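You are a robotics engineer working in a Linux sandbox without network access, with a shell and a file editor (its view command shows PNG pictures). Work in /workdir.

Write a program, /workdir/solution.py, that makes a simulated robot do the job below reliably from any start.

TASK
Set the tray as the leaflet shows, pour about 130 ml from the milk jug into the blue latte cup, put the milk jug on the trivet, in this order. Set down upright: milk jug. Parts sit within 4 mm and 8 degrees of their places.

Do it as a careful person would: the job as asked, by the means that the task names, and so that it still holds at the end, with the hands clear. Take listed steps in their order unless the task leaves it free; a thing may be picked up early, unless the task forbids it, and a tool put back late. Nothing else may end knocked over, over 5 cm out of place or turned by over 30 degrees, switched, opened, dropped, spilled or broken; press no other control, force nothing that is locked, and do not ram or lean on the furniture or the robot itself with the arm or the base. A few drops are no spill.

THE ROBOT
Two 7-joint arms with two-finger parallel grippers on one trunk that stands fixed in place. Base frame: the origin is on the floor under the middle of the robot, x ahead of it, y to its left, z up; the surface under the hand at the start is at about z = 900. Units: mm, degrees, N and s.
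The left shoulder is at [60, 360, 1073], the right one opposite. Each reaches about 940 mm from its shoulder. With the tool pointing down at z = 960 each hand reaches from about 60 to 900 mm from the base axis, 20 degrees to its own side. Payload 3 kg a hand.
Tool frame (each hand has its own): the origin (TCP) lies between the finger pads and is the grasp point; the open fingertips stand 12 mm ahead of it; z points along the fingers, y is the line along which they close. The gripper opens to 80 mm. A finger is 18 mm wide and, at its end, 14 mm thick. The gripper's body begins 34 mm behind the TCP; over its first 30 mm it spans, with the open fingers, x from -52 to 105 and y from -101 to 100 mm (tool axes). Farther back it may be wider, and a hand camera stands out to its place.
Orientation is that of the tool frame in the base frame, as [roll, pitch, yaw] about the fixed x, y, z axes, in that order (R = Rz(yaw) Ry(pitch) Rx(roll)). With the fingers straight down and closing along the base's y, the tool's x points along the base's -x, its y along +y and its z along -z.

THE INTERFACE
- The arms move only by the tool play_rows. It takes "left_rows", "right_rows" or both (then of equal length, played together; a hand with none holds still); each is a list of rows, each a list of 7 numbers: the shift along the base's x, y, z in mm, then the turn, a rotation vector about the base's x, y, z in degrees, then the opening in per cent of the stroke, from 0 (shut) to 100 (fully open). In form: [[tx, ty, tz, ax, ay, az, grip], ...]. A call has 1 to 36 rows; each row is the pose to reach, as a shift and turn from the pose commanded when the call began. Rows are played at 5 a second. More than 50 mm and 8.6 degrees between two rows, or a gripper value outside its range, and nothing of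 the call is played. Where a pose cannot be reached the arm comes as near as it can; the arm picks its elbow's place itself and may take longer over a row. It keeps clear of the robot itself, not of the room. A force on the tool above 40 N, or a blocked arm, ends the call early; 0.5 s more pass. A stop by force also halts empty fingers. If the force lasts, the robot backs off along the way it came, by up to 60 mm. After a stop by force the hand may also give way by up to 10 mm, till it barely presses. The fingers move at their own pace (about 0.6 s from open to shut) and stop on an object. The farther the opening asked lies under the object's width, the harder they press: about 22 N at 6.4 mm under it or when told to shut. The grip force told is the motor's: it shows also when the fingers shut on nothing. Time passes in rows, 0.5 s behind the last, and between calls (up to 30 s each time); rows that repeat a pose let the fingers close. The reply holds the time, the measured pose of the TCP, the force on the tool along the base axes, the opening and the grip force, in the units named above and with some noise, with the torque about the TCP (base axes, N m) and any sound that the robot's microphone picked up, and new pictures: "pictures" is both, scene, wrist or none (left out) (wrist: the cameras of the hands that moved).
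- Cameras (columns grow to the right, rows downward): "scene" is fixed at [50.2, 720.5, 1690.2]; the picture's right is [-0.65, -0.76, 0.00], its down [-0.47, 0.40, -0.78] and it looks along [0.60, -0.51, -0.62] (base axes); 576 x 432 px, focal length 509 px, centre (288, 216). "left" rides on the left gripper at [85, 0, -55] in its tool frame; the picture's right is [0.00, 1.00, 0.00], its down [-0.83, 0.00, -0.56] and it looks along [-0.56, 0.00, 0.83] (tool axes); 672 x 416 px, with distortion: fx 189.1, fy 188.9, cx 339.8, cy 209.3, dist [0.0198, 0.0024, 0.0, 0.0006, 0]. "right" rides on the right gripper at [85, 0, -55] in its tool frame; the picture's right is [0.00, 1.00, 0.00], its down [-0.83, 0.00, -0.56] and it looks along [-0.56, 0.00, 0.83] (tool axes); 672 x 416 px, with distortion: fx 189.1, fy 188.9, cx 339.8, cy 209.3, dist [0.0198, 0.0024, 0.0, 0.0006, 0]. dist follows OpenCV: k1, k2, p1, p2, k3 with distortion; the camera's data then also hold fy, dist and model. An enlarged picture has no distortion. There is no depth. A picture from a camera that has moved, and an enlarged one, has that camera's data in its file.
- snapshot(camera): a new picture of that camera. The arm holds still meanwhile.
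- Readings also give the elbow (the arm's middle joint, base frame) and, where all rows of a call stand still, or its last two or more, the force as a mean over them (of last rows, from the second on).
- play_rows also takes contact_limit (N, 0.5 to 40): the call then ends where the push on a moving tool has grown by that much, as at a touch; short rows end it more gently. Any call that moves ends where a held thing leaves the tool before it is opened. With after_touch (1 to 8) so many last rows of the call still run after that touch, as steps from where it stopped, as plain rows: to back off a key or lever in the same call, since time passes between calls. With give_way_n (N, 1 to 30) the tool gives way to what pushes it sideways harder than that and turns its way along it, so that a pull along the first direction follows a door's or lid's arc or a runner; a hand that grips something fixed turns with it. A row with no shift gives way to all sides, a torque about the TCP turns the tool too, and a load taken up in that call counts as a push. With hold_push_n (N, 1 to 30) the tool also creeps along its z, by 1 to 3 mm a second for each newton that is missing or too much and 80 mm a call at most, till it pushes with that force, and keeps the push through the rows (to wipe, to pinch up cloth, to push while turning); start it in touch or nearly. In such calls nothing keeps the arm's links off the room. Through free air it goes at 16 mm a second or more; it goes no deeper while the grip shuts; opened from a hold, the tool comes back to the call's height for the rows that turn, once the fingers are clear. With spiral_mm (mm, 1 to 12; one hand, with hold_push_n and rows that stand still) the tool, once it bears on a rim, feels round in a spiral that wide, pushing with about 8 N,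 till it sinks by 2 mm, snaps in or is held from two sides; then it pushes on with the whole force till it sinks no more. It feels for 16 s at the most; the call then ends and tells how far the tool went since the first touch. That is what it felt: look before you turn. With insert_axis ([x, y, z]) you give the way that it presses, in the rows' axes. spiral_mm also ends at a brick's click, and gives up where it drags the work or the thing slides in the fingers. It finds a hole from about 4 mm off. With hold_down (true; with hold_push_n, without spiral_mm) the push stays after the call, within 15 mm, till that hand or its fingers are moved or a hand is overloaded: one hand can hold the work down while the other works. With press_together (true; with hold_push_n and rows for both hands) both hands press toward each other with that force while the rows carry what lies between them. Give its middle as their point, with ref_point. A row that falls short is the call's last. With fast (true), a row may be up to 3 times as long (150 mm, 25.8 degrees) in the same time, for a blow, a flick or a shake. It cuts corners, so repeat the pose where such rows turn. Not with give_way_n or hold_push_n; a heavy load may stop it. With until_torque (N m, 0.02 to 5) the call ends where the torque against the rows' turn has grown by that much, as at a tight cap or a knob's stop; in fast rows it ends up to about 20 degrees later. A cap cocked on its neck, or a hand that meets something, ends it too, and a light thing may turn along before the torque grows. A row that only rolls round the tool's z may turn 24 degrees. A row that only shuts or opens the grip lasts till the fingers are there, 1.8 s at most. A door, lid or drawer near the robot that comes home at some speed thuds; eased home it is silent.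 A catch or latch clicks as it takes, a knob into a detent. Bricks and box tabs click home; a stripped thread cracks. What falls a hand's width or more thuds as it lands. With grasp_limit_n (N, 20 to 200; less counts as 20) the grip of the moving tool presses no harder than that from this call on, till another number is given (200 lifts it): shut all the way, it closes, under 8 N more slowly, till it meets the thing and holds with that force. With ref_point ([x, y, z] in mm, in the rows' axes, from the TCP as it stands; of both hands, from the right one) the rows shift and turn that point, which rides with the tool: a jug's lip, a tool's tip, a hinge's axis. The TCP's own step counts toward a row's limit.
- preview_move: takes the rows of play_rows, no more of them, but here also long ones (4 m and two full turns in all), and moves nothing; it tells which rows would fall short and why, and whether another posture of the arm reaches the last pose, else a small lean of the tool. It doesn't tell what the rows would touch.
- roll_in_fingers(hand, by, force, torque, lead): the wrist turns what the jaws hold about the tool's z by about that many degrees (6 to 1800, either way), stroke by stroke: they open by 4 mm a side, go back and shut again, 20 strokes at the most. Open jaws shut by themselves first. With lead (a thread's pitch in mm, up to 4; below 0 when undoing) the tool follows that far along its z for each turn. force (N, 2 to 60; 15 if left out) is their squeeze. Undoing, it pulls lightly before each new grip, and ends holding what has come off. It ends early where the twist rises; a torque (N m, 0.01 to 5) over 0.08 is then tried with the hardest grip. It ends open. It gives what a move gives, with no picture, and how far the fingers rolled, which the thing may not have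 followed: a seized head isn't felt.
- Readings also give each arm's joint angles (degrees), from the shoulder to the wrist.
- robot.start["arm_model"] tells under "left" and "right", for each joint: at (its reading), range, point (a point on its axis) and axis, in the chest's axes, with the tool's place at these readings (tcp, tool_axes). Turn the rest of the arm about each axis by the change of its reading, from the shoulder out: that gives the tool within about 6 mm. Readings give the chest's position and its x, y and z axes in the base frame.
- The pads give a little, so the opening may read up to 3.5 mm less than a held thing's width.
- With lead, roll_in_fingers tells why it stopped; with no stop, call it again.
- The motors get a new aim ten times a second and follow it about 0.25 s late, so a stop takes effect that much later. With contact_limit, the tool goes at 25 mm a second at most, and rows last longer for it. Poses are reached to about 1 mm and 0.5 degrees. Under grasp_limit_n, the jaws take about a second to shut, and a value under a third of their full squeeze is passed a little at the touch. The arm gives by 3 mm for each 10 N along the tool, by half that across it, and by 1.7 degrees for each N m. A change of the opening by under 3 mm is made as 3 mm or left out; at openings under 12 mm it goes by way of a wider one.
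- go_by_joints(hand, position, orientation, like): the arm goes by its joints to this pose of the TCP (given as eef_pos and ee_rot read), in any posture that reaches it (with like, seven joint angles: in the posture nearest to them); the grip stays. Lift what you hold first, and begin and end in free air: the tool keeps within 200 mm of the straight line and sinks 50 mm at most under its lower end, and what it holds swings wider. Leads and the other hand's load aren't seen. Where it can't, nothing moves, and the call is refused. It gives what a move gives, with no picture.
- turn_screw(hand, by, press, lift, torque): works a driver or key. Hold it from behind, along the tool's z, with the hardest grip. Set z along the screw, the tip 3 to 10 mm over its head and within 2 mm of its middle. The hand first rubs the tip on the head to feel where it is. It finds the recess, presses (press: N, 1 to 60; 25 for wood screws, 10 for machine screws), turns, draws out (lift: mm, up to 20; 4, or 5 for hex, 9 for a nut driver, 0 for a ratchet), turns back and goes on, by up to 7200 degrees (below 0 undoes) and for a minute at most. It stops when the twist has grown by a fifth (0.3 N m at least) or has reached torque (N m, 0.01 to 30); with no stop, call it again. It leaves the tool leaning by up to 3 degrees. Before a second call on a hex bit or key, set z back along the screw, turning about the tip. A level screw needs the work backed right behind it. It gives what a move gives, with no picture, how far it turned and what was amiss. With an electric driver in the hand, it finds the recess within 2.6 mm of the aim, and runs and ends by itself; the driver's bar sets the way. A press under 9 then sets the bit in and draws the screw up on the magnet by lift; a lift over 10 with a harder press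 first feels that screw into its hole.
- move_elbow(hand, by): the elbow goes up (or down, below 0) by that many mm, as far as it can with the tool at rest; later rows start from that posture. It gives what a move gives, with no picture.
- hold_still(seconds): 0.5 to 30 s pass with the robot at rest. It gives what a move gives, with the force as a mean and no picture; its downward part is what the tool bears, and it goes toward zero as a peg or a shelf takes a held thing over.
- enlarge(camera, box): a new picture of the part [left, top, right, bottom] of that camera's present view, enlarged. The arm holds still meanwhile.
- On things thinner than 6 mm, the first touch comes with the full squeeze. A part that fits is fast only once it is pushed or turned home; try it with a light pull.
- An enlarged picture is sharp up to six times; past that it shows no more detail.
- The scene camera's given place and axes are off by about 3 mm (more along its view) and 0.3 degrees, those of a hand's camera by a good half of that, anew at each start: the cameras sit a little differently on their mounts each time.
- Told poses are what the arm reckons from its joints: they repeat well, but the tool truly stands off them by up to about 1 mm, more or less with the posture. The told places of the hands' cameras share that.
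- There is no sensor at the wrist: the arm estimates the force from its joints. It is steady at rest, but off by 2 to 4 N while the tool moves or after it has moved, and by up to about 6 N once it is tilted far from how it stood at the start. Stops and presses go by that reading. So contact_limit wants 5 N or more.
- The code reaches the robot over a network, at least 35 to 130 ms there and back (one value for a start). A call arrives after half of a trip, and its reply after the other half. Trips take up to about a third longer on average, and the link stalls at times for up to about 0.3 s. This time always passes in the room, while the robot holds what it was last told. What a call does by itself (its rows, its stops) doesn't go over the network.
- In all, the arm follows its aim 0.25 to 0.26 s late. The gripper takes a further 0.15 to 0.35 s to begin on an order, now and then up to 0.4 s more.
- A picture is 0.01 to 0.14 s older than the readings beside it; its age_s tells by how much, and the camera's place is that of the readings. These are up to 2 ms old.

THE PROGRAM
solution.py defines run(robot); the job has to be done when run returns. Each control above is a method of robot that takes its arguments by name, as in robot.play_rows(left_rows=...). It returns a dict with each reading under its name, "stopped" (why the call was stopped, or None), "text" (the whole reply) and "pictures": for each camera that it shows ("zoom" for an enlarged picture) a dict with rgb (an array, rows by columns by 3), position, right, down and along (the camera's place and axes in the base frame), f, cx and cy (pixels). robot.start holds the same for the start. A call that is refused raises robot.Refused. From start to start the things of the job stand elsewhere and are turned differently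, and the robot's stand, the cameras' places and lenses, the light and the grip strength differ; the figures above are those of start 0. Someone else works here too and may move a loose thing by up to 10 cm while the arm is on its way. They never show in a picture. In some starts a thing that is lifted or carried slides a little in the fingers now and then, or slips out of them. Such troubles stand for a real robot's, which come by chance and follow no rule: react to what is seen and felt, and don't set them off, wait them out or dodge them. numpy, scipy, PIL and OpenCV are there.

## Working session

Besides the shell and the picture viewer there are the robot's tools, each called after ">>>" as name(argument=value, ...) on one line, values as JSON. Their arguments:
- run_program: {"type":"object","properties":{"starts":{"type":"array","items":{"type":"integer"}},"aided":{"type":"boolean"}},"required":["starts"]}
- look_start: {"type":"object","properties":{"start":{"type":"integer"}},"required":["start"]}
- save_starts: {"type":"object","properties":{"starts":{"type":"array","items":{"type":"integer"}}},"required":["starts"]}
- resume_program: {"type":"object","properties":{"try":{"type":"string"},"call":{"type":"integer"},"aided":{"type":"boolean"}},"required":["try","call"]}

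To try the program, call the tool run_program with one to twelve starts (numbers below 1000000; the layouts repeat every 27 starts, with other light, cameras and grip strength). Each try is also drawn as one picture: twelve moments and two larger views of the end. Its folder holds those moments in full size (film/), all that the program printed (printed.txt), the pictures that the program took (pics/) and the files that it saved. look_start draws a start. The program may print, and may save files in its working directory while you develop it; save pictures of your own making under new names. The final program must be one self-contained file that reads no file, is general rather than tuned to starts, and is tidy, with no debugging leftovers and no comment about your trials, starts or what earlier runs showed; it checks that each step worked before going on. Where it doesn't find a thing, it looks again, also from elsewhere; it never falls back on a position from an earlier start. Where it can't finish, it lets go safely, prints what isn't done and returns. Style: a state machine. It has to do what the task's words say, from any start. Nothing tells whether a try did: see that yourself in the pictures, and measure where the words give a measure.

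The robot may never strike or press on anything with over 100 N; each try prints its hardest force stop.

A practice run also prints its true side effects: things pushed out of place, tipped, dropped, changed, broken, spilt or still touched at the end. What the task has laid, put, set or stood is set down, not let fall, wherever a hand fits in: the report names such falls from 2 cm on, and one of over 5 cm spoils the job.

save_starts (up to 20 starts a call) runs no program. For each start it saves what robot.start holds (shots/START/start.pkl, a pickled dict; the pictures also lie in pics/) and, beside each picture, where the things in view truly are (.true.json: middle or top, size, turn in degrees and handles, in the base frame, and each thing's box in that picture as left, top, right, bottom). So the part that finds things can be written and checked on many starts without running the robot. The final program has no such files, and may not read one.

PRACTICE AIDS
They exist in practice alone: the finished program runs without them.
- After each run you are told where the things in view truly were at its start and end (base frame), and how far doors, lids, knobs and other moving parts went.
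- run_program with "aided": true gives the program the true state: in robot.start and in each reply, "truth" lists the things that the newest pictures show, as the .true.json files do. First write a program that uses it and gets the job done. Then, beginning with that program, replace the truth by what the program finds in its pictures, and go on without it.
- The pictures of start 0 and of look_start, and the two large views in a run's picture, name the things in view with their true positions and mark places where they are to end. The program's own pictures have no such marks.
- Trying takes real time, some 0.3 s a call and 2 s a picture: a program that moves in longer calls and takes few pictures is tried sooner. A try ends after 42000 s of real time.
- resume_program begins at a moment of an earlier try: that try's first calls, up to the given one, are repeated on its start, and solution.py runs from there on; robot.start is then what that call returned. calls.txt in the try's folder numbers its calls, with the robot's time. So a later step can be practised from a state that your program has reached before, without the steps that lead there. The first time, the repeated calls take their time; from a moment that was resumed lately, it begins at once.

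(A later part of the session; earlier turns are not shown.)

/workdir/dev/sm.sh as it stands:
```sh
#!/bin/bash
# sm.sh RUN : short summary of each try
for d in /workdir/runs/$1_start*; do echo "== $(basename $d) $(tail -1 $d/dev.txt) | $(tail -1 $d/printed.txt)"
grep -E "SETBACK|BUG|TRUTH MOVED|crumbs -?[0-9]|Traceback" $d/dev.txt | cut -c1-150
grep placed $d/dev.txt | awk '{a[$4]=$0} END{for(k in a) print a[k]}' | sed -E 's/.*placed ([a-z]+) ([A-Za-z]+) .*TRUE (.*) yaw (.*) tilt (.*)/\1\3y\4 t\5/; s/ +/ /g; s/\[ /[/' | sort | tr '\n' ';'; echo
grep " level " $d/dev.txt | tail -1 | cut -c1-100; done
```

>>> run_program(starts=[29,30,33,32,34,35,36,37], aided=true)

```text
start 29: the program ran to its end; ended at 539 s after 378 calls; force stops 0; side effects: none; picture: runs/027_start29/film.png
truly, at the start (base frame, mm): serving board middle [445.0, 214.0, 908.0], turned -92.0 degrees; latte saucer middle [534.0, -75.0, 920.0], turned -93.0 degrees; blue latte cup middle [626.0, 284.0, 932.0], turned 110.0 degrees; biscuit dish middle [599.0, -217.0, 921.0], turned 119.0 degrees; sugar dish middle [476.0, -200.0, 919.0], turned -93.0 degrees; almond biscuit middle [462.0, -306.0, 917.0], turned 21.0 degrees; sugar lump middle [347.0, -308.0, 908.0], turned -138.0 degrees; latte spoon middle [412.0, -100.0, 923.0], turned -93.0 degrees; milk jug middle [615.0, 136.0, 955.0], turned -118.0 degrees; trivet middle [719.0, -27.0, 904.0], turned -84.0 degrees; power button middle [752.0, 324.0, 1192.0], slid to -0.0 (shut 0.0, open 2.0); grind button middle [746.0, 324.0, 1168.0], slid to -0.0 (shut 0.0, open 2.0); dose dial middle [743.0, 281.0, 1176.0], turned to 60.0 degrees (shut 0.0, open 60.0); program button middle [749.0, 236.0, 1180.0], slid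 to -0.0 (shut 0.0, open 2.0); one-cup button middle [749.0, 205.0, 1180.0], slid to -0.0 (shut 0.0, open 2.0); two-cup button middle [749.0, 174.0, 1180.0], slid to -0.0 (shut 0.0, open 2.0)
truly, at the end (base frame, mm): serving board middle [445.0, 214.0, 908.0], turned -92.0 degrees; latte saucer middle [449.0, 293.0, 921.0], turned -29.0 degrees; blue latte cup middle [451.0, 309.0, 951.0], turned 87.0 degrees; biscuit dish middle [477.0, 164.0, 922.0], turned -168.0 degrees; sugar dish middle [474.0, 91.0, 920.0], turned -73.0 degrees; almond biscuit middle [477.0, 165.0, 929.0], turned 84.0 degrees; sugar lump middle [473.0, 91.0, 927.0], turned -45.0 degrees; latte spoon middle [388.0, 136.0, 915.0], turned -90.0 degrees; milk jug middle [708.0, -25.0, 963.0], turned 168.0 degrees; trivet middle [719.0, -27.0, 904.0], turned -84.0 degrees; power button middle [752.0, 324.0, 1192.0], slid to -0.0 (shut 0.0, open 2.0); grind button middle [746.0, 324.0, 1168.0], slid to -0.0 (shut 0.0, open 2.0); dose dial middle [743.0, 281.0, 1176.0], turned to 60.0 degrees (shut 0.0, open 60.0); program button middle [749.0, 236.0, 1180.0], slid to -0.0 (shut 0.0, open 2.0); one-cup button middle [749.0, 205.0, 1180.0], slid to -0.0 (shut 0.0, open 2.0); two-cup button middle [749.0, 174.0, 1180.0], slid to -0.0 (shut 0.0, open 2.0)
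truly, parts that move: power button slides from 0 (shut) to 2 (open) mm: -0 at the start, -0 to -0 on the way, -0 at the end; grind button slides from 0 (shut) to 2 (open) mm: -0 at the start, -0 to -0 on the way, -0 at the end; dose dial turns from 0 (shut) to 60 (open) degrees: 60 at the start, 60 to 60 on the way, 60 at the end; program button slides from 0 (shut) to 2 (open) mm: -0 at the start, -0 to -0 on the way, -0 at the end; one-cup button slides from 0 (shut) to 2 (open) mm: -0 at the start, -0 to -0 on the way, -0 at the end; two-cup button slides from 0 (shut) to 2 (open) mm: -0 at the start, -0 to -0 on the way, -0 at the end; steam wand turns from 0 (shut) to 45 (open) degrees: -0 at the start, -0 to -0 on the way, -0 at the end; top coffee cabinet drawer slides from 0 (shut) to 475 (open) mm: 0 at the start, 0 to 0 on the way, 0 at the end
Done, with 128 ml of milk.

start 30: the program ran to its end; ended at 680 s after 472 calls; force stops 0; side effects: none; picture: runs/027_start30/film.png
truly, at the start (base frame, mm): serving board middle [485.0, 225.0, 908.0], turned -92.0 degrees; latte saucer middle [560.0, -66.0, 920.0], turned -90.0 degrees; blue latte cup middle [666.0, 290.0, 932.0], turned 104.0 degrees; biscuit dish middle [596.0, -301.0, 918.0], turned -113.0 degrees; sugar dish middle [652.0, -205.0, 915.0], turned -84.0 degrees; almond biscuit middle [466.0, -304.0, 915.0], turned -118.0 degrees; sugar lump middle [461.0, -206.0, 918.0], turned 119.0 degrees; latte spoon middle [440.0, -97.0, 923.0], turned -90.0 degrees; milk jug middle [666.0, 127.0, 955.0], turned -113.0 degrees; trivet middle [747.0, -74.0, 904.0], turned -46.0 degrees; crockery board middle [522.0, -138.0, 909.0], turned -90.0 degrees; dose dial middle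 [793.0, 281.0, 1176.0], turned to 60.0 degrees (shut 0.0, open 60.0); program button middle [799.0, 236.0, 1180.0], slid to -0.0 (shut 0.0, open 2.0); power button middle [802.0, 324.0, 1192.0], slid to -0.0 (shut 0.0, open 2.0); one-cup button middle [799.0, 205.0, 1180.0], slid to -0.0 (shut 0.0, open 2.0); grind button middle [796.0, 324.0, 1168.0], slid to -0.0 (shut 0.0, open 2.0)
truly, at the end (base frame, mm): serving board middle [487.0, 228.0, 908.0], turned -92.0 degrees; latte saucer middle [491.0, 306.0, 921.0], turned -47.0 degrees; blue latte cup middle [491.0, 323.0, 951.0], turned 88.0 degrees; biscuit dish middle [520.0, 179.0, 922.0], turned -4.0 degrees; sugar dish middle [516.0, 104.0, 920.0], turned -10.0 degrees; almond biscuit middle [520.0, 180.0, 929.0], turned 161.0 degrees; sugar lump middle [517.0, 106.0, 927.0], turned 178.0 degrees; latte spoon middle [431.0, 151.0, 915.0], turned -89.0 degrees; milk jug middle [719.0, -30.0, 963.0], turned 168.0 degrees; trivet middle [729.0, -32.0, 904.0], turned -45.0 degrees; crockery board middle [522.0, -138.0, 909.0], turned -90.0 degrees; dose dial middle [793.0, 281.0, 1176.0], turned to 60.0 degrees (shut 0.0, open 60.0); program button middle [799.0, 236.0, 1180.0], slid to -0.0 (shut 0.0, open 2.0); power button middle [802.0, 324.0, 1192.0], slid to -0.0 (shut 0.0, open 2.0); one-cup button middle [799.0, 205.0, 1180.0], slid to -0.0 (shut 0.0, open 2.0); grind button middle [796.0, 324.0, 1168.0], slid to -0.0 (shut 0.0, open 2.0)
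truly, parts that move: dose dial turns from 0 (shut) to 60 (open) degrees: 60 at the start, 60 to 60 on the way, 60 at the end; program button slides from 0 (shut) to 2 (open) mm: -0 at the start, -0 to -0 on the way, -0 at the end; power button slides from 0 (shut) to 2 (open) mm: -0 at the start, -0 to -0 on the way, -0 at the end; one-cup button slides from 0 (shut) to 2 (open) mm: -0 at the start, -0 to -0 on the way, -0 at the end; grind button slides from 0 (shut) to 2 (open) mm: -0 at the start, -0 to -0 on the way, -0 at the end; two-cup button slides from 0 (shut) to 2 (open) mm: -0 at the start, -0 to -0 on the way, -0 at the end; steam wand turns from 0 (shut) to 45 (open) degrees: -0 at the start, -0 to -0 on the way, -0 at the end; steam dial turns from 0 (shut) to 60 (open) degrees: 0 at the start, 0 to 0 on the way, 0 at the end
latte saucer: the right arm was stopped: stopped in row 1 (right hand): the held thing left the tool; the commanded pose is now the measured one
latte saucer: there is no way to take the latte saucer
sugar lump: the sugar lump is not where it was
Done, with 122 ml of milk.

start 33: the program ran to its end; ended at 668 s after 418 calls; force stops 0; side effects: none; picture: runs/027_start33/film.png
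truly, at the start (base frame, mm): serving board middle [605.0, 110.0, 908.0], turned -90.0 degrees; latte saucer middle [712.0, -182.0, 920.0], turned 95.0 degrees; blue latte cup middle [776.0, 184.0, 932.0], turned 110.0 degrees; biscuit dish middle [521.0, -103.0, 921.0], turned -1.0 degrees; sugar dish middle [525.0, -413.0, 915.0], turned -150.0 degrees; almond biscuit middle [624.0, -299.0, 920.0], turned 46.0 degrees; sugar lump middle [753.0, -368.0, 918.0], turned 178.0 degrees; latte spoon middle [558.0, -206.0, 923.0], turned -87.0 degrees; milk jug middle [765.0, 37.0, 955.0], turned -118.0 degrees; trivet middle [893.0, -134.0, 904.0], turned -91.0 degrees; dose dial middle [893.0, 181.0, 1176.0], turned to 60.0 degrees (shut 0.0, open 60.0); program button middle [899.0, 136.0, 1180.0], slid to -0.0 (shut 0.0, open 2.0); power button middle [902.0, 224.0, 1192.0], slid to -0.0 (shut 0.0, open 2.0); crockery board middle [642.0, -243.0, 909.0], turned -87.0 degrees; grind button middle [896.0, 224.0, 1168.0], slid to -0.0 (shut 0.0, open 2.0); one-cup button middle [899.0, 105.0, 1180.0], slid to -0.0 (shut 0.0, open 2.0)
truly, at the end (base frame, mm): serving board middle [608.0, 110.0, 908.0], turned -91.0 degrees; latte saucer middle [608.0, 188.0, 921.0], turned 81.0 degrees; blue latte cup middle [610.0, 204.0, 951.0], turned 89.0 degrees; biscuit dish middle [641.0, 61.0, 922.0], turned 32.0 degrees; sugar dish middle [640.0, -12.0, 920.0], turned -63.0 degrees; almond biscuit middle [642.0, 61.0, 929.0], turned 124.0 degrees; sugar lump middle [642.0, -11.0, 927.0], turned 3.0 degrees; latte spoon middle [555.0, 30.0, 915.0], turned -90.0 degrees; milk jug middle [884.0, -129.0, 963.0], turned 149.0 degrees; trivet middle [893.0, -134.0, 904.0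], turned -91.0 degrees; dose dial middle [893.0, 181.0, 1176.0], turned to 60.0 degrees (shut 0.0, open 60.0); program button middle [899.0, 136.0, 1180.0], slid to -0.0 (shut 0.0, open 2.0); power button middle [902.0, 224.0, 1192.0], slid to -0.0 (shut 0.0, open 2.0); crockery board middle [642.0, -243.0, 909.0], turned -87.0 degrees; grind button middle [896.0, 224.0, 1168.0], slid to -0.0 (shut 0.0, open 2.0); one-cup button middle [899.0, 105.0, 1180.0], slid to -0.0 (shut 0.0, open 2.0)
truly, parts that move: dose dial turns from 0 (shut) to 60 (open) degrees: 60 at the start, 60 to 60 on the way, 60 at the end; program button slides from 0 (shut) to 2 (open) mm: -0 at the start, -0 to -0 on the way, -0 at the end; power button slides from 0 (shut) to 2 (open) mm: -0 at the start, -0 to -0 on the way, -0 at the end; grind button slides from 0 (shut) to 2 (open) mm: -0 at the start, -0 to -0 on the way, -0 at the end; one-cup button slides from 0 (shut) to 2 (open) mm: -0 at the start, -0 to -0 on the way, -0 at the end; two-cup button slides from 0 (shut) to 2 (open) mm: -0 at the start, -0 to -0 on the way, -0 at the end; steam dial turns from 0 (shut) to 60 (open) degrees: 0 at the start, 0 to 0 on the way, 0 at the end; steam wand turns from 0 (shut) to 45 (open) degrees: -0 at the start, -0 to -0 on the way, -0 at the end
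latte saucer: the latte saucer doesn't sit right
almond biscuit: the almond biscuit is not where it was
Done, with 130 ml of milk.

start 32: the program ran to its end; ended at 585 s after 375 calls; force stops 0; side effects: none; picture: runs/027_start32/film.png
truly, at the start (base frame, mm): serving board middle [600.0, 262.0, 908.0], turned -90.0 degrees; latte saucer middle [696.0, -21.0, 920.0], turned 124.0 degrees; blue latte cup middle [776.0, 334.0, 932.0], turned 110.0 degrees; biscuit dish middle [740.0, -196.0, 921.0], turned 175.0 degrees; sugar dish middle [584.0, -263.0, 915.0], turned 31.0 degrees; almond biscuit middle [645.0, -186.0, 920.0], turned 52.0 degrees; sugar lump middle [522.0, 8.0, 918.0], turned 94.0 degrees; latte spoon middle [556.0, -58.0, 923.0], turned -90.0 degrees; milk jug middle [765.0, 186.0, 955.0], turned -118.0 degrees; trivet middle [908.0, 8.0, 904.0], turned -73.0 degrees; dose dial middle [893.0, 331.0, 1176.0], turned to 60.0 degrees (shut 0.0, open 60.0); grind button middle [896.0, 374.0, 1168.0], slid to -0.0 (shut 0.0, open 2.0); power button middle [902.0, 374.0, 1192.0], slid to -0.0 (shut 0.0, open 2.0); program button middle [899.0, 286.0, 1180.0], slid to -0.0 (shut 0.0, open 2.0); one-cup button middle [899.0, 255.0, 1180.0], slid to -0.0 (shut 0.0, open 2.0); two-cup button middle [899.0, 224.0, 1180.0], slid to -0.0 (shut 0.0, open 2.0)
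truly, at the end (base frame, mm): serving board middle [600.0, 262.0, 908.0], turned -90.0 degrees; latte saucer middle [601.0, 340.0, 921.0], turned 167.0 degrees; blue latte cup middle [601.0, 357.0, 951.0], turned 91.0 degrees; biscuit dish middle [635.0, 214.0, 922.0], turned -105.0 degrees; sugar dish middle [634.0, 140.0, 920.0], turned 173.0 degrees; almond biscuit middle [633.0, 215.0, 929.0], turned 93.0 degrees; sugar lump middle [633.0, 141.0, 927.0], turned 90.0 degrees; latte spoon middle [549.0, 184.0, 915.0], turned -90.0 degrees; milk jug middle [898.0, 14.0, 963.0], turned 151.0 degrees; trivet middle [908.0, 8.0, 904.0], turned -73.0 degrees; dose dial middle [893.0, 331.0, 1176.0], turned to 60.0 degrees (shut 0.0, open 60.0); grind button middle [896.0, 374.0, 1168.0], slid to -0.0 (shut 0.0, open 2.0); power button middle [902.0, 374.0, 1192.0], slid to -0.0 (shut 0.0, open 2.0); program button middle [899.0, 286.0, 1180.0], slid to -0.0 (shut 0.0, open 2.0); one-cup button middle [899.0, 255.0, 1180.0], slid to -0.0 (shut 0.0, open 2.0); two-cup button middle [899.0, 224.0, 1180.0], slid to -0.0 (shut 0.0, open 2.0)
truly, parts that move: dose dial turns from 0 (shut) to 60 (open) degrees: 60 at the start, 60 to 60 on the way, 60 at the end; grind button slides from 0 (shut) to 2 (open) mm: -0 at the start, -0 to -0 on the way, -0 at the end; power button slides from 0 (shut) to 2 (open) mm: -0 at the start, -0 to -0 on the way, -0 at the end; program button slides from 0 (shut) to 2 (open) mm: -0 at the start, -0 to -0 on the way, -0 at the end; one-cup button slides from 0 (shut) to 2 (open) mm: -0 at the start, -0 to -0 on the way, -0 at the end; two-cup button slides from 0 (shut) to 2 (open) mm: -0 at the start, -0 to -0 on the way, -0 at the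 end; steam wand turns from 0 (shut) to 45 (open) degrees: -0 at the start, -0 to -0 on the way, -0 at the end; steam dial turns from 0 (shut) to 60 (open) degrees: 0 at the start, 0 to 0 on the way, 0 at the end
Done, with 132 ml of milk.

start 34: the program ran to its end; ended at 803 s after 532 calls; force stops 0; side effects: serving biscuit broken; picture: runs/027_start34/film.png
truly, at the start (base frame, mm): serving board middle [593.0, 65.0, 908.0], turned -89.0 degrees; latte saucer middle [668.0, -223.0, 920.0], turned -90.0 degrees; blue latte cup middle [776.0, 134.0, 932.0], turned 110.0 degrees; biscuit dish middle [512.0, -449.0, 921.0], turned 175.0 degrees; sugar dish middle [540.0, -151.0, 919.0], turned -105.0 degrees; almond biscuit middle [500.0, -334.0, 915.0], turned 14.0 degrees; sugar lump middle [622.0, -409.0, 918.0], turned 149.0 degrees; latte spoon middle [548.0, -255.0, 923.0], turned -90.0 degrees; milk jug middle [765.0, -13.0, 955.0], turned -118.0 degrees; trivet middle [847.0, -198.0, 904.0], turned 39.0 degrees; power button middle [902.0, 174.0, 1192.0], slid to -0.0 (shut 0.0, open 2.0); grind button middle [896.0, 174.0, 1168.0], slid to -0.0 (shut 0.0, open 2.0); dose dial middle [893.0, 131.0, 1176.0], turned to 60.0 degrees (shut 0.0, open 60.0); crockery board middle [630.0, -295.0, 909.0], turned -90.0 degrees; program button middle [899.0, 86.0, 1180.0], slid to -0.0 (shut 0.0, open 2.0)
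truly, at the end (base frame, mm): serving board middle [593.0, 66.0, 908.0], turned -89.0 degrees; latte saucer middle [592.0, 143.0, 921.0], turned -66.0 degrees; blue latte cup middle [592.0, 160.0, 951.0], turned 90.0 degrees; biscuit dish middle [627.0, 19.0, 922.0], turned -154.0 degrees; sugar dish middle [629.0, -56.0, 920.0], turned -56.0 degrees; almond biscuit middle [7895.0, -37000.0, -59992.0], turned 14.0 degrees; sugar lump middle [629.0, -56.0, 927.0], turned 90.0 degrees; latte spoon middle [542.0, -13.0, 915.0], turned -88.0 degrees; milk jug middle [831.0, -181.0, 963.0], turned 151.0 degrees; trivet middle [840.0, -186.0, 904.0], turned 37.0 degrees; power button middle [902.0, 174.0, 1192.0], slid to -0.0 (shut 0.0, open 2.0); grind button middle [896.0, 174.0, 1168.0], slid to -0.0 (shut 0.0, open 2.0); dose dial middle [893.0, 131.0, 1176.0], turned to 60.0 degrees (shut 0.0, open 60.0); crockery board middle [636.0, -294.0, 909.0], turned -90.0 degrees; program button middle [899.0, 86.0, 1180.0], slid to -0.0 (shut 0.0, open 2.0)
truly, parts that move: power button slides from 0 (shut) to 2 (open) mm: -0 at the start, -0 to -0 on the way, -0 at the end; grind button slides from 0 (shut) to 2 (open) mm: -0 at the start, -0 to -0 on the way, -0 at the end; dose dial turns from 0 (shut) to 60 (open) degrees: 60 at the start, 60 to 60 on the way, 60 at the end; program button slides from 0 (shut) to 2 (open) mm: -0 at the start, -0 to -0 on the way, -0 at the end; two-cup button slides from 0 (shut) to 2 (open) mm: -0 at the start, -0 to -0 on the way, -0 at the end; one-cup button slides from 0 (shut) to 2 (open) mm: -0 at the start, -0 to -0 on the way, -0 at the end; steam wand turns from 0 (shut) to 45 (open) degrees: -0 at the start, -0 to -0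 on the way, -0 at the end; steam dial turns from 0 (shut) to 60 (open) degrees: 0 at the start, 0 to 0 on the way, 0 at the end
latte saucer: the latte saucer doesn't sit right
almond biscuit: the almond biscuit is not where it was
almond biscuit: there is no way to take the almond biscuit
almond biscuit: the almond biscuit is not where it was
almond biscuit: the almond biscuit is not where it was
almond biscuit: the almond biscuit leaves no room for that grasp
almond biscuit: there is no way to take the almond biscuit
almond biscuit: the almond biscuit leaves no room for that grasp
almond biscuit: the almond biscuit leaves no room for that grasp
trivet: the trivet doesn't sit right
Not done: the almond biscuit is not in its place

start 35: the program ran to its end; ended at 744 s after 533 calls; force stops 0; side effects: none; picture: runs/027_start35/film.png
truly, at the start (base frame, mm): serving board middle [605.0, 210.0, 908.0], turned -90.0 degrees; latte saucer middle [706.0, -70.0, 920.0], turned -63.0 degrees; blue latte cup middle [776.0, 284.0, 932.0], turned 110.0 degrees; biscuit dish middle [706.0, -237.0, 921.0], turned 171.0 degrees; sugar dish middle [623.0, -209.0, 919.0], turned -86.0 degrees; almond biscuit middle [630.0, -283.0, 920.0], turned -116.0 degrees; sugar lump middle [752.0, -312.0, 912.0], turned -31.0 degrees; latte spoon middle [546.0, -117.0, 923.0], turned -86.0 degrees; milk jug middle [765.0, 137.0, 955.0], turned -118.0 degrees; trivet middle [882.0, -22.0, 904.0], turned -92.0 degrees; grind button middle [896.0, 324.0, 1168.0], slid to -0.0 (shut 0.0, open 2.0); power button middle [902.0, 324.0, 1192.0], slid to -0.0 (shut 0.0, open 2.0); dose dial middle [893.0, 281.0, 1176.0], turned to 60.0 degrees (shut 0.0,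 open 60.0); crockery board middle [631.0, -152.0, 909.0], turned -86.0 degrees; program button middle [899.0, 236.0, 1180.0], slid to -0.0 (shut 0.0, open 2.0); one-cup button middle [899.0, 205.0, 1180.0], slid to -0.0 (shut 0.0, open 2.0)
truly, at the end (base frame, mm): serving board middle [605.0, 210.0, 908.0], turned -90.0 degrees; latte saucer middle [604.0, 288.0, 921.0], turned -60.0 degrees; blue latte cup middle [605.0, 305.0, 951.0], turned 90.0 degrees; biscuit dish middle [638.0, 162.0, 922.0], turned 180.0 degrees; sugar dish middle [639.0, 88.0, 920.0], turned -64.0 degrees; almond biscuit middle [638.0, 162.0, 929.0], turned -31.0 degrees; sugar lump middle [752.0, -312.0, 912.0], turned -31.0 degrees; latte spoon middle [553.0, 129.0, 915.0], turned -89.0 degrees; milk jug middle [872.0, -17.0, 963.0], turned 150.0 degrees; trivet middle [882.0, -22.0, 904.0], turned -92.0 degrees; grind button middle [896.0, 324.0, 1168.0], slid to -0.0 (shut 0.0, open 2.0); power button middle [902.0, 324.0, 1192.0], slid to -0.0 (shut 0.0, open 2.0); dose dial middle [893.0, 281.0, 1176.0], turned to 60.0 degrees (shut 0.0, open 60.0); crockery board middle [631.0, -152.0, 909.0], turned -86.0 degrees; program button middle [899.0, 236.0, 1180.0], slid to -0.0 (shut 0.0, open 2.0); one-cup button middle [899.0, 205.0, 1180.0], slid to -0.0 (shut 0.0, open 2.0)
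truly, parts that move: grind button slides from 0 (shut) to 2 (open) mm: -0 at the start, -0 to -0 on the way, -0 at the end; power button slides from 0 (shut) to 2 (open) mm: -0 at the start, -0 to -0 on the way, -0 at the end; dose dial turns from 0 (shut) to 60 (open) degrees: 60 at the start, 60 to 60 on the way, 60 at the end; program button slides from 0 (shut) to 2 (open) mm: -0 at the start, -0 to -0 on the way, -0 at the end; one-cup button slides from 0 (shut) to 2 (open) mm: -0 at the start, -0 to -0 on the way, -0 at the end; two-cup button slides from 0 (shut) to 2 (open) mm: -0 at the start, -0 to -0 on the way, -0 at the end; steam wand turns from 0 (shut) to 45 (open) degrees: -0 at the start, -0 to -0 on the way, -0 at the end; steam dial turns from 0 (shut) to 60 (open) degrees: 0 at the start, 0 to 0 on the way, 0 at the end
sugar lump: the sugar lump is not where it was
sugar lump: the sugar lump is not where it was
sugar lump: the sugar lump is not where it was
sugar lump: the sugar lump is not where it was
sugar lump: the sugar lump is not where it was
sugar lump: there is no way to take the sugar lump
sugar lump: the sugar lump is not where it was
sugar lump: can't find the sugar lump
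Not done: the sugar lump is not in its place

start 36: the program ran to its end; ended at 711 s after 445 calls; force stops 0; side effects: serving biscuit broken; picture: runs/027_start36/film.png
truly, at the start (base frame, mm): serving board middle [539.0, 61.0, 908.0], turned -87.0 degrees; latte saucer middle [630.0, -227.0, 920.0], turned -94.0 degrees; blue latte cup middle [726.0, 134.0, 932.0], turned 110.0 degrees; biscuit dish middle [686.0, -439.0, 921.0], turned 29.0 degrees; sugar dish middle [588.0, -343.0, 919.0], turned 166.0 degrees; almond biscuit middle [595.0, -421.0, 920.0], turned -40.0 degrees; sugar lump middle [673.0, -367.0, 918.0], turned -110.0 degrees; latte spoon middle [508.0, -250.0, 923.0], turned -94.0 degrees; milk jug middle [715.0, -13.0, 955.0], turned -118.0 degrees; trivet middle [836.0, -227.0, 904.0], turned -105.0 degrees; dose dial middle [843.0, 131.0, 1176.0], turned to 60.0 degrees (shut 0.0, open 60.0); grind button middle [846.0, 174.0, 1168.0], slid to -0.0 (shut 0.0, open 2.0); power button middle [852.0, 174.0, 1192.0], slid to -0.0 (shut 0.0, open 2.0); program button middle [849.0, 86.0, 1180.0], slid to -0.0 (shut 0.0, open 2.0); one-cup button middle [849.0, 55.0, 1180.0], slid to -0.0 (shut 0.0, open 2.0); two-cup button middle [849.0, 24.0, 1180.0], slid to -0.0 (shut 0.0, open 2.0)
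truly, at the end (base frame, mm): serving board middle [539.0, 61.0, 908.0], turned -87.0 degrees; latte saucer middle [536.0, 138.0, 921.0], turned -44.0 degrees; blue latte cup middle [535.0, 155.0, 951.0], turned 92.0 degrees; biscuit dish middle [575.0, 14.0, 922.0], turned 97.0 degrees; sugar dish middle [578.0, -59.0, 920.0], turned -148.0 degrees; almond biscuit middle [7850.0, -37000.0, -59990.0], turned -40.0 degrees; sugar lump middle [576.0, -58.0, 927.0], turned -84.0 degrees; latte spoon middle [491.0, -22.0, 915.0], turned -89.0 degrees; milk jug middle [837.0, -179.0, 963.0], turned 153.0 degrees; trivet middle [848.0, -183.0, 904.0], turned -104.0 degrees; dose dial middle [843.0, 131.0, 1176.0], turned to 60.0 degrees (shut 0.0, open 60.0); grind button middle [846.0, 174.0, 1168.0], slid to -0.0 (shut 0.0, open 2.0); power button middle [852.0, 174.0, 1192.0], slid to -0.0 (shut 0.0, open 2.0); program button middle [849.0, 86.0, 1180.0], slid to -0.0 (shut 0.0, open 2.0); one-cup button middle [849.0, 55.0, 1180.0], slid to -0.0 (shut 0.0, open 2.0); two-cup button middle [849.0, 24.0, 1180.0], slid to -0.0 (shut 0.0, open 2.0)
truly, parts that move: dose dial turns from 0 (shut) to 60 (open) degrees: 60 at the start, 60 to 60 on the way, 60 at the end; grind button slides from 0 (shut) to 2 (open) mm: -0 at the start, -0 to -0 on the way, -0 at the end; power button slides from 0 (shut) to 2 (open) mm: -0 at the start, -0 to -0 on the way, -0 at the end; program button slides from 0 (shut) to 2 (open) mm: -0 at the start, -0 to -0 on the way, -0 at the end; one-cup button slides from 0 (shut) to 2 (open) mm: -0 at the start, -0 to -0 on the way, -0 at the end; two-cup button slides from 0 (shut) to 2 (open) mm: -0 at the start, -0 to -0 on the way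, -0 at the end; steam wand turns from 0 (shut) to 45 (open) degrees: -0 at the start, -0 to -0 on the way, -0 at the end; steam dial turns from 0 (shut) to 60 (open) degrees: 0 at the start, 0 to 0 on the way, 0 at the end
almond biscuit: the almond biscuit is not where it was
almond biscuit: the fingers met something beside the almond biscuit
almond biscuit: the fingers met something beside the almond biscuit
almond biscuit: the almond biscuit is not where it was
almond biscuit: the almond biscuit is not where it was
almond biscuit: there is no way to take the almond biscuit
almond biscuit: the almond biscuit is not where it was
almond biscuit: there is no way to take the almond biscuit
Not done: the almond biscuit is not in its place

start 37: the program ran to its end; ended at 641 s after 415 calls; force stops 0; side effects: none; picture: runs/027_start37/film.png
truly, at the start (base frame, mm): serving board middle [594.0, 177.0, 908.0], turned -89.0 degrees; latte saucer middle [649.0, -128.0, 920.0], turned -91.0 degrees; blue latte cup middle [776.0, 234.0, 932.0], turned 110.0 degrees; biscuit dish middle [738.0, -270.0, 918.0], turned -131.0 degrees; sugar dish middle [537.0, -361.0, 916.0], turned 170.0 degrees; almond biscuit middle [639.0, -251.0, 920.0], turned 165.0 degrees; sugar lump middle [545.0, -249.0, 918.0], turned 81.0 degrees; latte spoon middle [528.0, -158.0, 923.0], turned -91.0 degrees; milk jug middle [765.0, 86.0, 955.0], turned -118.0 degrees; trivet middle [855.0, -115.0, 904.0], turned 169.0 degrees; dose dial middle [893.0, 231.0, 1176.0], turned to 60.0 degrees (shut 0.0, open 60.0); grind button middle [896.0, 274.0, 1168.0], slid to -0.0 (shut 0.0, open 2.0); power button middle [902.0, 274.0, 1192.0], slid to -0.0 (shut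 0.0, open 2.0); program button middle [899.0, 186.0, 1180.0], slid to -0.0 (shut 0.0, open 2.0); one-cup button middle [899.0, 155.0, 1180.0], slid to -0.0 (shut 0.0, open 2.0); crockery board middle [610.0, -199.0, 909.0], turned -91.0 degrees
truly, at the end (base frame, mm): serving board middle [594.0, 177.0, 908.0], turned -89.0 degrees; latte saucer middle [594.0, 255.0, 921.0], turned -44.0 degrees; blue latte cup middle [594.0, 272.0, 951.0], turned 91.0 degrees; biscuit dish middle [629.0, 130.0, 922.0], turned -99.0 degrees; sugar dish middle [630.0, 55.0, 920.0], turned -146.0 degrees; almond biscuit middle [628.0, 132.0, 929.0], turned 174.0 degrees; sugar lump middle [629.0, 56.0, 927.0], turned -1.0 degrees; latte spoon middle [542.0, 97.0, 915.0], turned -89.0 degrees; milk jug middle [833.0, -68.0, 963.0], turned 151.0 degrees; trivet middle [844.0, -73.0, 904.0], turned 168.0 degrees; dose dial middle [893.0, 231.0, 1176.0], turned to 60.0 degrees (shut 0.0, open 60.0); grind button middle [896.0, 274.0, 1168.0], slid to -0.0 (shut 0.0, open 2.0); power button middle [902.0, 274.0, 1192.0], slid to -0.0 (shut 0.0, open 2.0); program button middle [899.0, 186.0, 1180.0], slid to -0.0 (shut 0.0, open 2.0); one-cup button middle [899.0, 155.0, 1180.0], slid to -0.0 (shut 0.0, open 2.0); crockery board middle [610.0, -199.0, 909.0], turned -91.0 degrees
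truly, parts that move: dose dial turns from 0 (shut) to 60 (open) degrees: 60 at the start, 60 to 60 on the way, 60 at the end; grind button slides from 0 (shut) to 2 (open) mm: -0 at the start, -0 to -0 on the way, -0 at the end; power button slides from 0 (shut) to 2 (open) mm: -0 at the start, -0 to -0 on the way, -0 at the end; program button slides from 0 (shut) to 2 (open) mm: -0 at the start, -0 to -0 on the way, -0 at the end; one-cup button slides from 0 (shut) to 2 (open) mm: -0 at the start, -0 to -0 on the way, -0 at the end; two-cup button slides from 0 (shut) to 2 (open) mm: -0 at the start, -0 to -0 on the way, -0 at the end; steam wand turns from 0 (shut) to 45 (open) degrees: -0 at the start, -0 to -0 on the way, -0 at the end; steam dial turns from 0 (shut) to 60 (open) degrees: 0 at the start, 0 to 0 on the way, 0 at the end
sugar dish: the sugar dish is not in the fingers
Done, with 135 ml of milk.
```

```bash
cd /workdir; bash dev/sm.sh 027; cat dev/gr.py; python3 dev/gr.py biscuit 027 026
```

```text
== 027_start29 378  538.7 end cpu 214 | Done, with 128 ml of milk.
biscuit[-1. -0. 0.5]y0.0 t0;blue[-0.1 -0.7 -0.5]y0.0 t0;cup[-1.4 -1.1 0. ]y-1.0 t0;green[0.9 -0.3 0. ]y0.0 t0;jug[0.3 0.1 0. ]y0.0 t0;lump[0. -1. 0.5]y-43.0 t90;saucer[-1.1 1.2 -0.5]y0.0 t0;spoon[-0.1 -2.2 0. ]y2.0 t0;
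332  466.6   #164 level 46.05 clear 0.295 milk 127.5 tilt 0.5 true tilt 2 o 2.9
== 027_start30 472  679.6 end cpu 250 | Done, with 122 ml of milk.
 85  132.2 SETBACK the right arm was stopped: stopped in row 1 (right hand): the held thing left the tool; the commanded pose is now the measured one 
101  151.9 SETBACK there is no way to take the latte saucer 
121  181.9   TRUTH MOVED tray [485.0, 225.0, 908.0] [487.0, 228.0, 908.0] yaw -92.0 -92.0 tilt 0
215  327.3   TRUTH MOVED lump [461.0, -206.0, 918.0] [449.0, -266.0, 918.0] yaw 119.0 110.0 tilt 0
216  327.3   TRUTH MOVED lump [449.0, -266.0, 918.0] [449.0, -270.0, 918.0] yaw 110.0 110.0 tilt 0
216  327.3 SETBACK the sugar lump is not where it was 
301  449.5   TRUTH MOVED saucer [488.0, 306.0, 924.0] [491.0, 306.0, 921.0] yaw -47.0 -47.0 tilt 0
323  476.3   crumbs -65.31880812759712
333  496.7   TRUTH MOVED trivet [748.0, -74.0, 905.0] [729.0, -32.0, 904.0] yaw -45.0 -45.0 tilt 0
biscuit[-1. -0. 0.5]y0.0 t0;blue[0.9 -0.7 -0.5]y0.0 t0;cup[-0.5 0.6 0. ]y0.0 t0;green[-0.2 0.7 0. ]y0.0 t0;jug[0.3 1.1 0. ]y0.0 t0;lump[-2. 0.9 0.5]y-0.0 t0;saucer[-0.1 1.3 -0.5]y0.0 t0;spoon[-1.1 -1.3 0. ]y3.0 t0;
426  607.7   #207 level 44.89 clear 0.419 milk 121.8 tilt 0.2 true tilt 1 o 2.8
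== 027_start32 375  585.2 end cpu 209 | Done, with 132 ml of milk.
biscuit[-1. -2. 0.5]y0.0 t0;blue[0. 0. -0.5]y0.0 t0;cup[-0.5 -0.3 0. ]y1.0 t0;green[0. 1. 0.]y0.0 t0;jug[-0.5 -0.1 0. ]y0.0 t0;lump[-1. -1. 0.5]y-0.0 t0;saucer[0. 1. -0.5]y0.0 t0;spoon[-2. 1. 0.]y0.0 t0;
329  503.0   #159 level 46.77 clear 0.298 milk 132.4 tilt 0.3 true tilt 3 o 2.9
== 027_start33 418  667.6 end cpu 232 | Done, with 130 ml of milk.
 89  156.7 SETBACK the latte saucer doesn't sit right 
103  185.4   TRUTH MOVED tray [605.0, 110.0, 908.0] [608.0, 110.0, 908.0] yaw -90.0 -91.0 tilt 0
150  266.8   TRUTH MOVED biscuit [624.0, -299.0, 920.0] [607.0, -353.0, 920.0] yaw 46.0 46.0 tilt 0
151  266.8   TRUTH MOVED biscuit [607.0, -353.0, 920.0] [606.0, -356.0, 920.0] yaw 46.0 46.0 tilt 0
151  266.8 SETBACK the almond biscuit is not where it was 
biscuit[-0. 1. 0.5]y0.0 t0;blue[-0.6 0.1 -0.5]y0.0 t0;cup[-1.5 -1.7 0. ]y0.0 t0;green[0.4 -0.1 0. ]y0.0 t0;jug[0.8 0.7 0. ]y0.0 t0;lump[-1. 2. 0.5]y4.0 t0;saucer[0. -1.4 -0.5]y0.0 t0;spoon[0.9 0.4 0. ]y1.0 t0;
372  580.5   #180 level 46.35 clear 0.270 milk 130.0 tilt 0.2 true tilt 1 o 2.7
== 027_start34 532  803.4 end cpu 280 | Not done: the almond biscuit is not in its place
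 87  152.0 SETBACK the latte saucer doesn't sit right 
 97  172.2   TRUTH MOVED saucer [592.0, 140.0, 924.0] [592.0, 142.0, 921.0] yaw -87.0 -86.0 tilt 0
150  259.9   TRUTH MOVED biscuit [500.0, -334.0, 915.0] [7895.0, -37000.0, -59992.0] yaw 14.0 14.0 tilt 30
150  259.9 SETBACK the almond biscuit is not where it was 
162  281.1 SETBACK there is no way to take the almond biscuit 
180  311.4   TRUTH MOVED blue [540.0, -151.0, 919.0] [537.0, -152.0, 919.0] yaw -105.0 -105.0 tilt 0
180  311.4   TRUTH MOVED lump [622.0, -409.0, 918.0] [618.0, -410.0, 918.0] yaw 149.0 149.0 tilt 0
180  311.4   TRUTH MOVED spoon [548.0, -255.0, 923.0] [544.0, -255.0, 923.0] yaw -90.0 -90.0 tilt 0
180  311.4 SETBACK the almond biscuit is not where it was 
181  313.0   TRUTH MOVED blue [537.0, -152.0, 919.0] [546.0, -150.0, 919.0] yaw -105.0 -105.0 tilt 0
181  313.0   TRUTH MOVED lump [618.0, -410.0, 918.0] [628.0, -408.0, 918.0] yaw 149.0 149.0 tilt 0
181  313.0   TRUTH MOVED spoon [544.0, -255.0, 923.0] [553.0, -254.0, 923.0] yaw -90.0 -91.0 tilt 0
210  344.0 SETBACK the almond biscuit is not where it was 
226  365.2 SETBACK the almond biscuit leaves no room for that grasp 
228  375.9 SETBACK there is no way to take the almond biscuit 
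270  420.5 SETBACK the almond biscuit leaves no room for that grasp 
272  426.9 SETBACK the almond biscuit leaves no room for that grasp 
367  565.6   crumbs -70.31712303532593
377  586.5   TRUTH MOVED trivet [847.0, -198.0, 904.0] [840.0, -186.0, 904.0] yaw 39.0 37.0 tilt 0
388  598.9 SETBACK the trivet doesn't sit right 
blue[0.6 -0.1 -0.5]y0.0 t0;cup[-0.5 0. 0. ]y-1.0 t0;green[-0.4 -0.8 0. ]y0.0 t0;jug[0.5 0.9 0. ]y0.0 t0;lump[0. 0. 0.5]y-1.0 t0;saucer[1. 0.3 -0.5]y0.0 t0;spoon[-1.9 -0.4 0. ]y1.0 t0;
487  716.9   #254 level 46.81 clear 0.276 milk 134.0 tilt 0.2 true tilt 1 o 2.7
== 027_start35 533  744.4 end cpu 335 | Not done: the sugar lump is not in its place
156  245.1 SETBACK the sugar lump is not where it was 
158  248.0 SETBACK the sugar lump is not where it was 
161  263.3 SETBACK the sugar lump is not where it was 
166  278.4 SETBACK the sugar lump is not where it was 
172  287.2 SETBACK the sugar lump is not where it was 
175  294.0 SETBACK there is no way to take the sugar lump 
188  316.8 SETBACK the sugar lump is not where it was 
338  434.9 SETBACK can't find the sugar lump 
biscuit[0. 0. 0.5]y0.0 t0;blue[0. 0. -0.5]y0.0 t0;cup[-0.5 -1. 0. ]y-0.0 t0;green[0. -1. 0.]y0.0 t0;jug[0.6 -0.2 0. ]y0.0 t0;saucer[0. -1. -0.5]y0.0 t0;spoon[1. 0. 0.]y1.0 t0;
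488  663.3   #306 level 47.07 clear 0.352 milk 134.3 tilt 0.3 true tilt 0 o 2.7
== 027_start36 445  710.6 end cpu 250 | Not done: the almond biscuit is not in its place
114  192.6   TRUTH MOVED biscuit [595.0, -421.0, 920.0] [7850.0, -37000.0, -59990.0] yaw -40.0 -40.0 tilt 0
114  192.6 SETBACK the almond biscuit is not where it was 
133  226.8 SETBACK the fingers met something beside the almond biscuit 
142  238.8 SETBACK the fingers met something beside the almond biscuit 
152  253.7 SETBACK the almond biscuit is not where it was 
168  280.9 SETBACK the almond biscuit is not where it was 
170  287.5 SETBACK there is no way to take the almond biscuit 
182  315.7 SETBACK the almond biscuit is not where it was 
184  322.8 SETBACK there is no way to take the almond biscuit 
297  485.5   crumbs -106.35619086610218
307  507.9   TRUTH MOVED trivet [836.0, -227.0, 905.0] [848.0, -183.0, 904.0] yaw -104.0 -104.0 tilt 0
blue[-0.1 -1.3 -0.5]y0.0 t0;cup[-0.5 0.4 0. ]y-1.0 t0;green[0.8 -0.5 0. ]y0.0 t0;jug[1.1 -1. 0. ]y0.0 t0;lump[-1.1 -1.9 0.5]y3.0 t0;saucer[0.9 1. -0.5]y0.0 t0;spoon[0.4 -0.3 0. ]y-2.0 t0;
400  624.6   #186 level 46.55 clear 0.264 milk 131.6 tilt 0.3 true tilt 1 o 2.8
== 027_start37 415  640.5 end cpu 220 | Done, with 135 ml of milk.
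150  248.2 SETBACK the sugar dish is not in the fingers 
260  418.8   crumbs -75.33702002498978
269  440.3   TRUTH MOVED trivet [855.0, -115.0, 905.0] [844.0, -72.0, 904.0] yaw 168.0 168.0 tilt 0
biscuit[-2. -1. 0.5]y0.0 t0;blue[0.6 -0.1 -0.5]y0.0 t0;cup[-0.5 -0.3 0. ]y0.0 t0;green[-0.4 0.2 0. ]y0.0 t0;jug[0.5 -1.1 0. ]y0.0 t0;lump[-1. -1. 0.5]y-2.0 t0;saucer[0. 1.4 -0.5]y0.0 t0;spoon[-0.9 -1.4 0. ]y0.0 t0;
369  562.1   #179 level 47.12 clear 0.382 milk 135.4 tilt 0.0 true tilt 1 o 2.7
# gr.py thing RUNprefix.. : the closing of each grasp on the thing
import pickle,sys,glob,re,os,numpy as np
from scipy.spatial.transform import Rotation
full={'biscuit':'almond biscuit','lump':'sugar lump','green':'biscuit dish','blue':'sugar dish','spoon':'latte spoon','saucer':'latte saucer','cup':'blue latte cup','jug':'milk jug'}[sys.argv[1]]
for d in sorted(sum([glob.glob(f'/workdir/runs/{p}*') for p in sys.argv[2:]],[])):
    if not os.path.exists(d+'/trace.pkl'): continue
    T={t['n']:t for t in pickle.load(open(d+'/trace.pkl','rb'))}
    for m in re.finditer(r'^ *(\d+) +[\d.]+ take %s (\w+)'%sys.argv[1],open(d+'/dev.txt').read(),re.M):
        n,h=int(m[1]),m[2]
        k=next((k for k in range(n+1,n+6) if 'grasp_limit_n' in T[k]['args'] or T[k]['args'].get(h+'_rows',[[1]*7])[0][6]==0),None)
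        if k is None: print(d[14:],n,'no close'); continue
        a,b,c=T[k-1],T[k],T[k+1]; R=Rotation.from_euler('xyz',a['state'][h+'_ee_rot'],degrees=True).as_matrix(); c0=np.array(a['T'][full][0])
        tip=np.array(a['state'][h+'_eef_pos'])+12.5*R[:,2]
        print(d[14:],n,h[0],'tilt',a['T'][full][2],'z',c0[2],'hand tilt %.0f y-tilt %.0f'%(np.degrees(np.arccos(-R[2,2])),np.degrees(np.arcsin(R[2,1]))),'tip-centre(tool)',((tip-c0)@R).round(1),'o',b['state'][h+'_opening'],'gf',b['state'][h+'_grip_force'],'dF',((np.array(b['state'][h+'_contact_force'])-a['state'][h+'_contact_force'])@R).round(0),'-> o',c['state'][h+'_opening'],c['state'][h+'_grip_force'])
026_start27 110 r tilt 38 z 916.0 hand tilt 4 y-tilt -3 tip-centre(tool) [-3.  -0.6  2.5] o 31.0 gf 18.0 dF [1. 0. 0.] -> o 31.0 17.6
026_start28 138 r tilt 0 z 920.0 hand tilt 0 y-tilt -0 tip-centre(tool) [ 1.  -1.1  2.8] o 30.4 gf 17.0 dF [0. 0. 0.] -> o 30.4 19.7
026_start29 179 r tilt 47 z 917.0 hand tilt 13 y-tilt -6 tip-centre(tool) [-1.3  0.7  2.9] o 31.2 gf 19.5 dF [ 0. -0. -1.] -> o 31.2 19.1
026_start30 115 r tilt 27 z 915.0 hand tilt 5 y-tilt 5 tip-centre(tool) [-0.5  0.2 -0.2] o 28.0 gf 21.4 dF [ 1.  0. -7.] -> o 5.6 0.0
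026_start30 168 r tilt 26 z -59991.0 hand tilt 35 y-tilt 5 tip-centre(tool) [ 23650.9  40488.3 -53854.7] o 0.0 gf 3.0 dF [ 3.  1. -4.] -> o 20.0 0.1
026_start31 128 r tilt 0 z 920.0 hand tilt 0 y-tilt -0 tip-centre(tool) [0.5 0.9 3.7] o 30.9 gf 18.5 dF [ 0. -0.  0.] -> o 30.9 18.6
026_start33 115 r tilt 0 z 920.0 hand tilt 0 y-tilt 0 tip-centre(tool) [ 0.9 -1.6  3.4] o 30.4 gf 19.2 dF [-0. -0. -1.] -> o 30.4 19.2
027_start29 113 r tilt 47 z 917.0 hand tilt 3 y-tilt 2 tip-centre(tool) [-2.8 -0.2  2.8] o 31.0 gf 19.9 dF [ 0.  0. -0.] -> o 31.0 19.4
027_start30 171 r tilt 27 z 915.0 hand tilt 2 y-tilt 1 tip-centre(tool) [-1.1  0.3  2. ] o 30.8 gf 17.3 dF [-0. -1. -1.] -> o 30.8 17.5
027_start32 116 l tilt 0 z 920.0 hand tilt 12 y-tilt -0 tip-centre(tool) [-2.   0.1  6.7] o 31.2 gf 17.5 dF [1. 0. 0.] -> o 31.2 17.7
027_start33 166 r tilt 0 z 920.0 hand tilt 12 y-tilt 0 tip-centre(tool) [-1.9  0.3  6.4] o 31.6 gf 16.9 dF [-0.  1.  0.] -> o 31.6 17.3
027_start34 147 r tilt 30 z 915.0 hand tilt 5 y-tilt 0 tip-centre(tool) [-2.5  0.5  3.1] o 21.2 gf 0.0 dF [ 1. -1.  4.] -> o 30.9 0.1
027_start34 177 r tilt 30 z -59992.0 hand tilt 40 y-tilt 1 tip-centre(tool) [ 67799.1  -2234.4 -22528.9] o 0.0 gf 28.7 dF [1. 1. 2.] -> o 20.1 0.4
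027_start35 115 r tilt 0 z 920.0 hand tilt 0 y-tilt 0 tip-centre(tool) [ 1.7 -0.9  5.5] o 31.2 gf 18.3 dF [ 0. -0.  0.] -> o 31.2 17.2
027_start36 111 r tilt 0 z 920.0 hand tilt 0 y-tilt -0 tip-centre(tool) [ 0.6 -0.   4.3] o 22.0 gf 0.2 dF [-0. -0. -2.] -> o 32.0 0.1
027_start36 131 no close
027_start36 139 no close
027_start36 148 r tilt 0 z -59990.0 hand tilt 35 y-tilt 1 tip-centre(tool) [ 12278.6  26324.9 -65241.5] o 19.0 gf 19.8 dF [-2. -2.  2.] -> o 29.0 0.0
027_start37 122 r tilt 0 z 920.0 hand tilt 0 y-tilt 0 tip-centre(tool) [0.3 0.1 5.6] o 31.2 gf 18.3 dF [-0. -1.  1.] -> o 31.2 17.7
```

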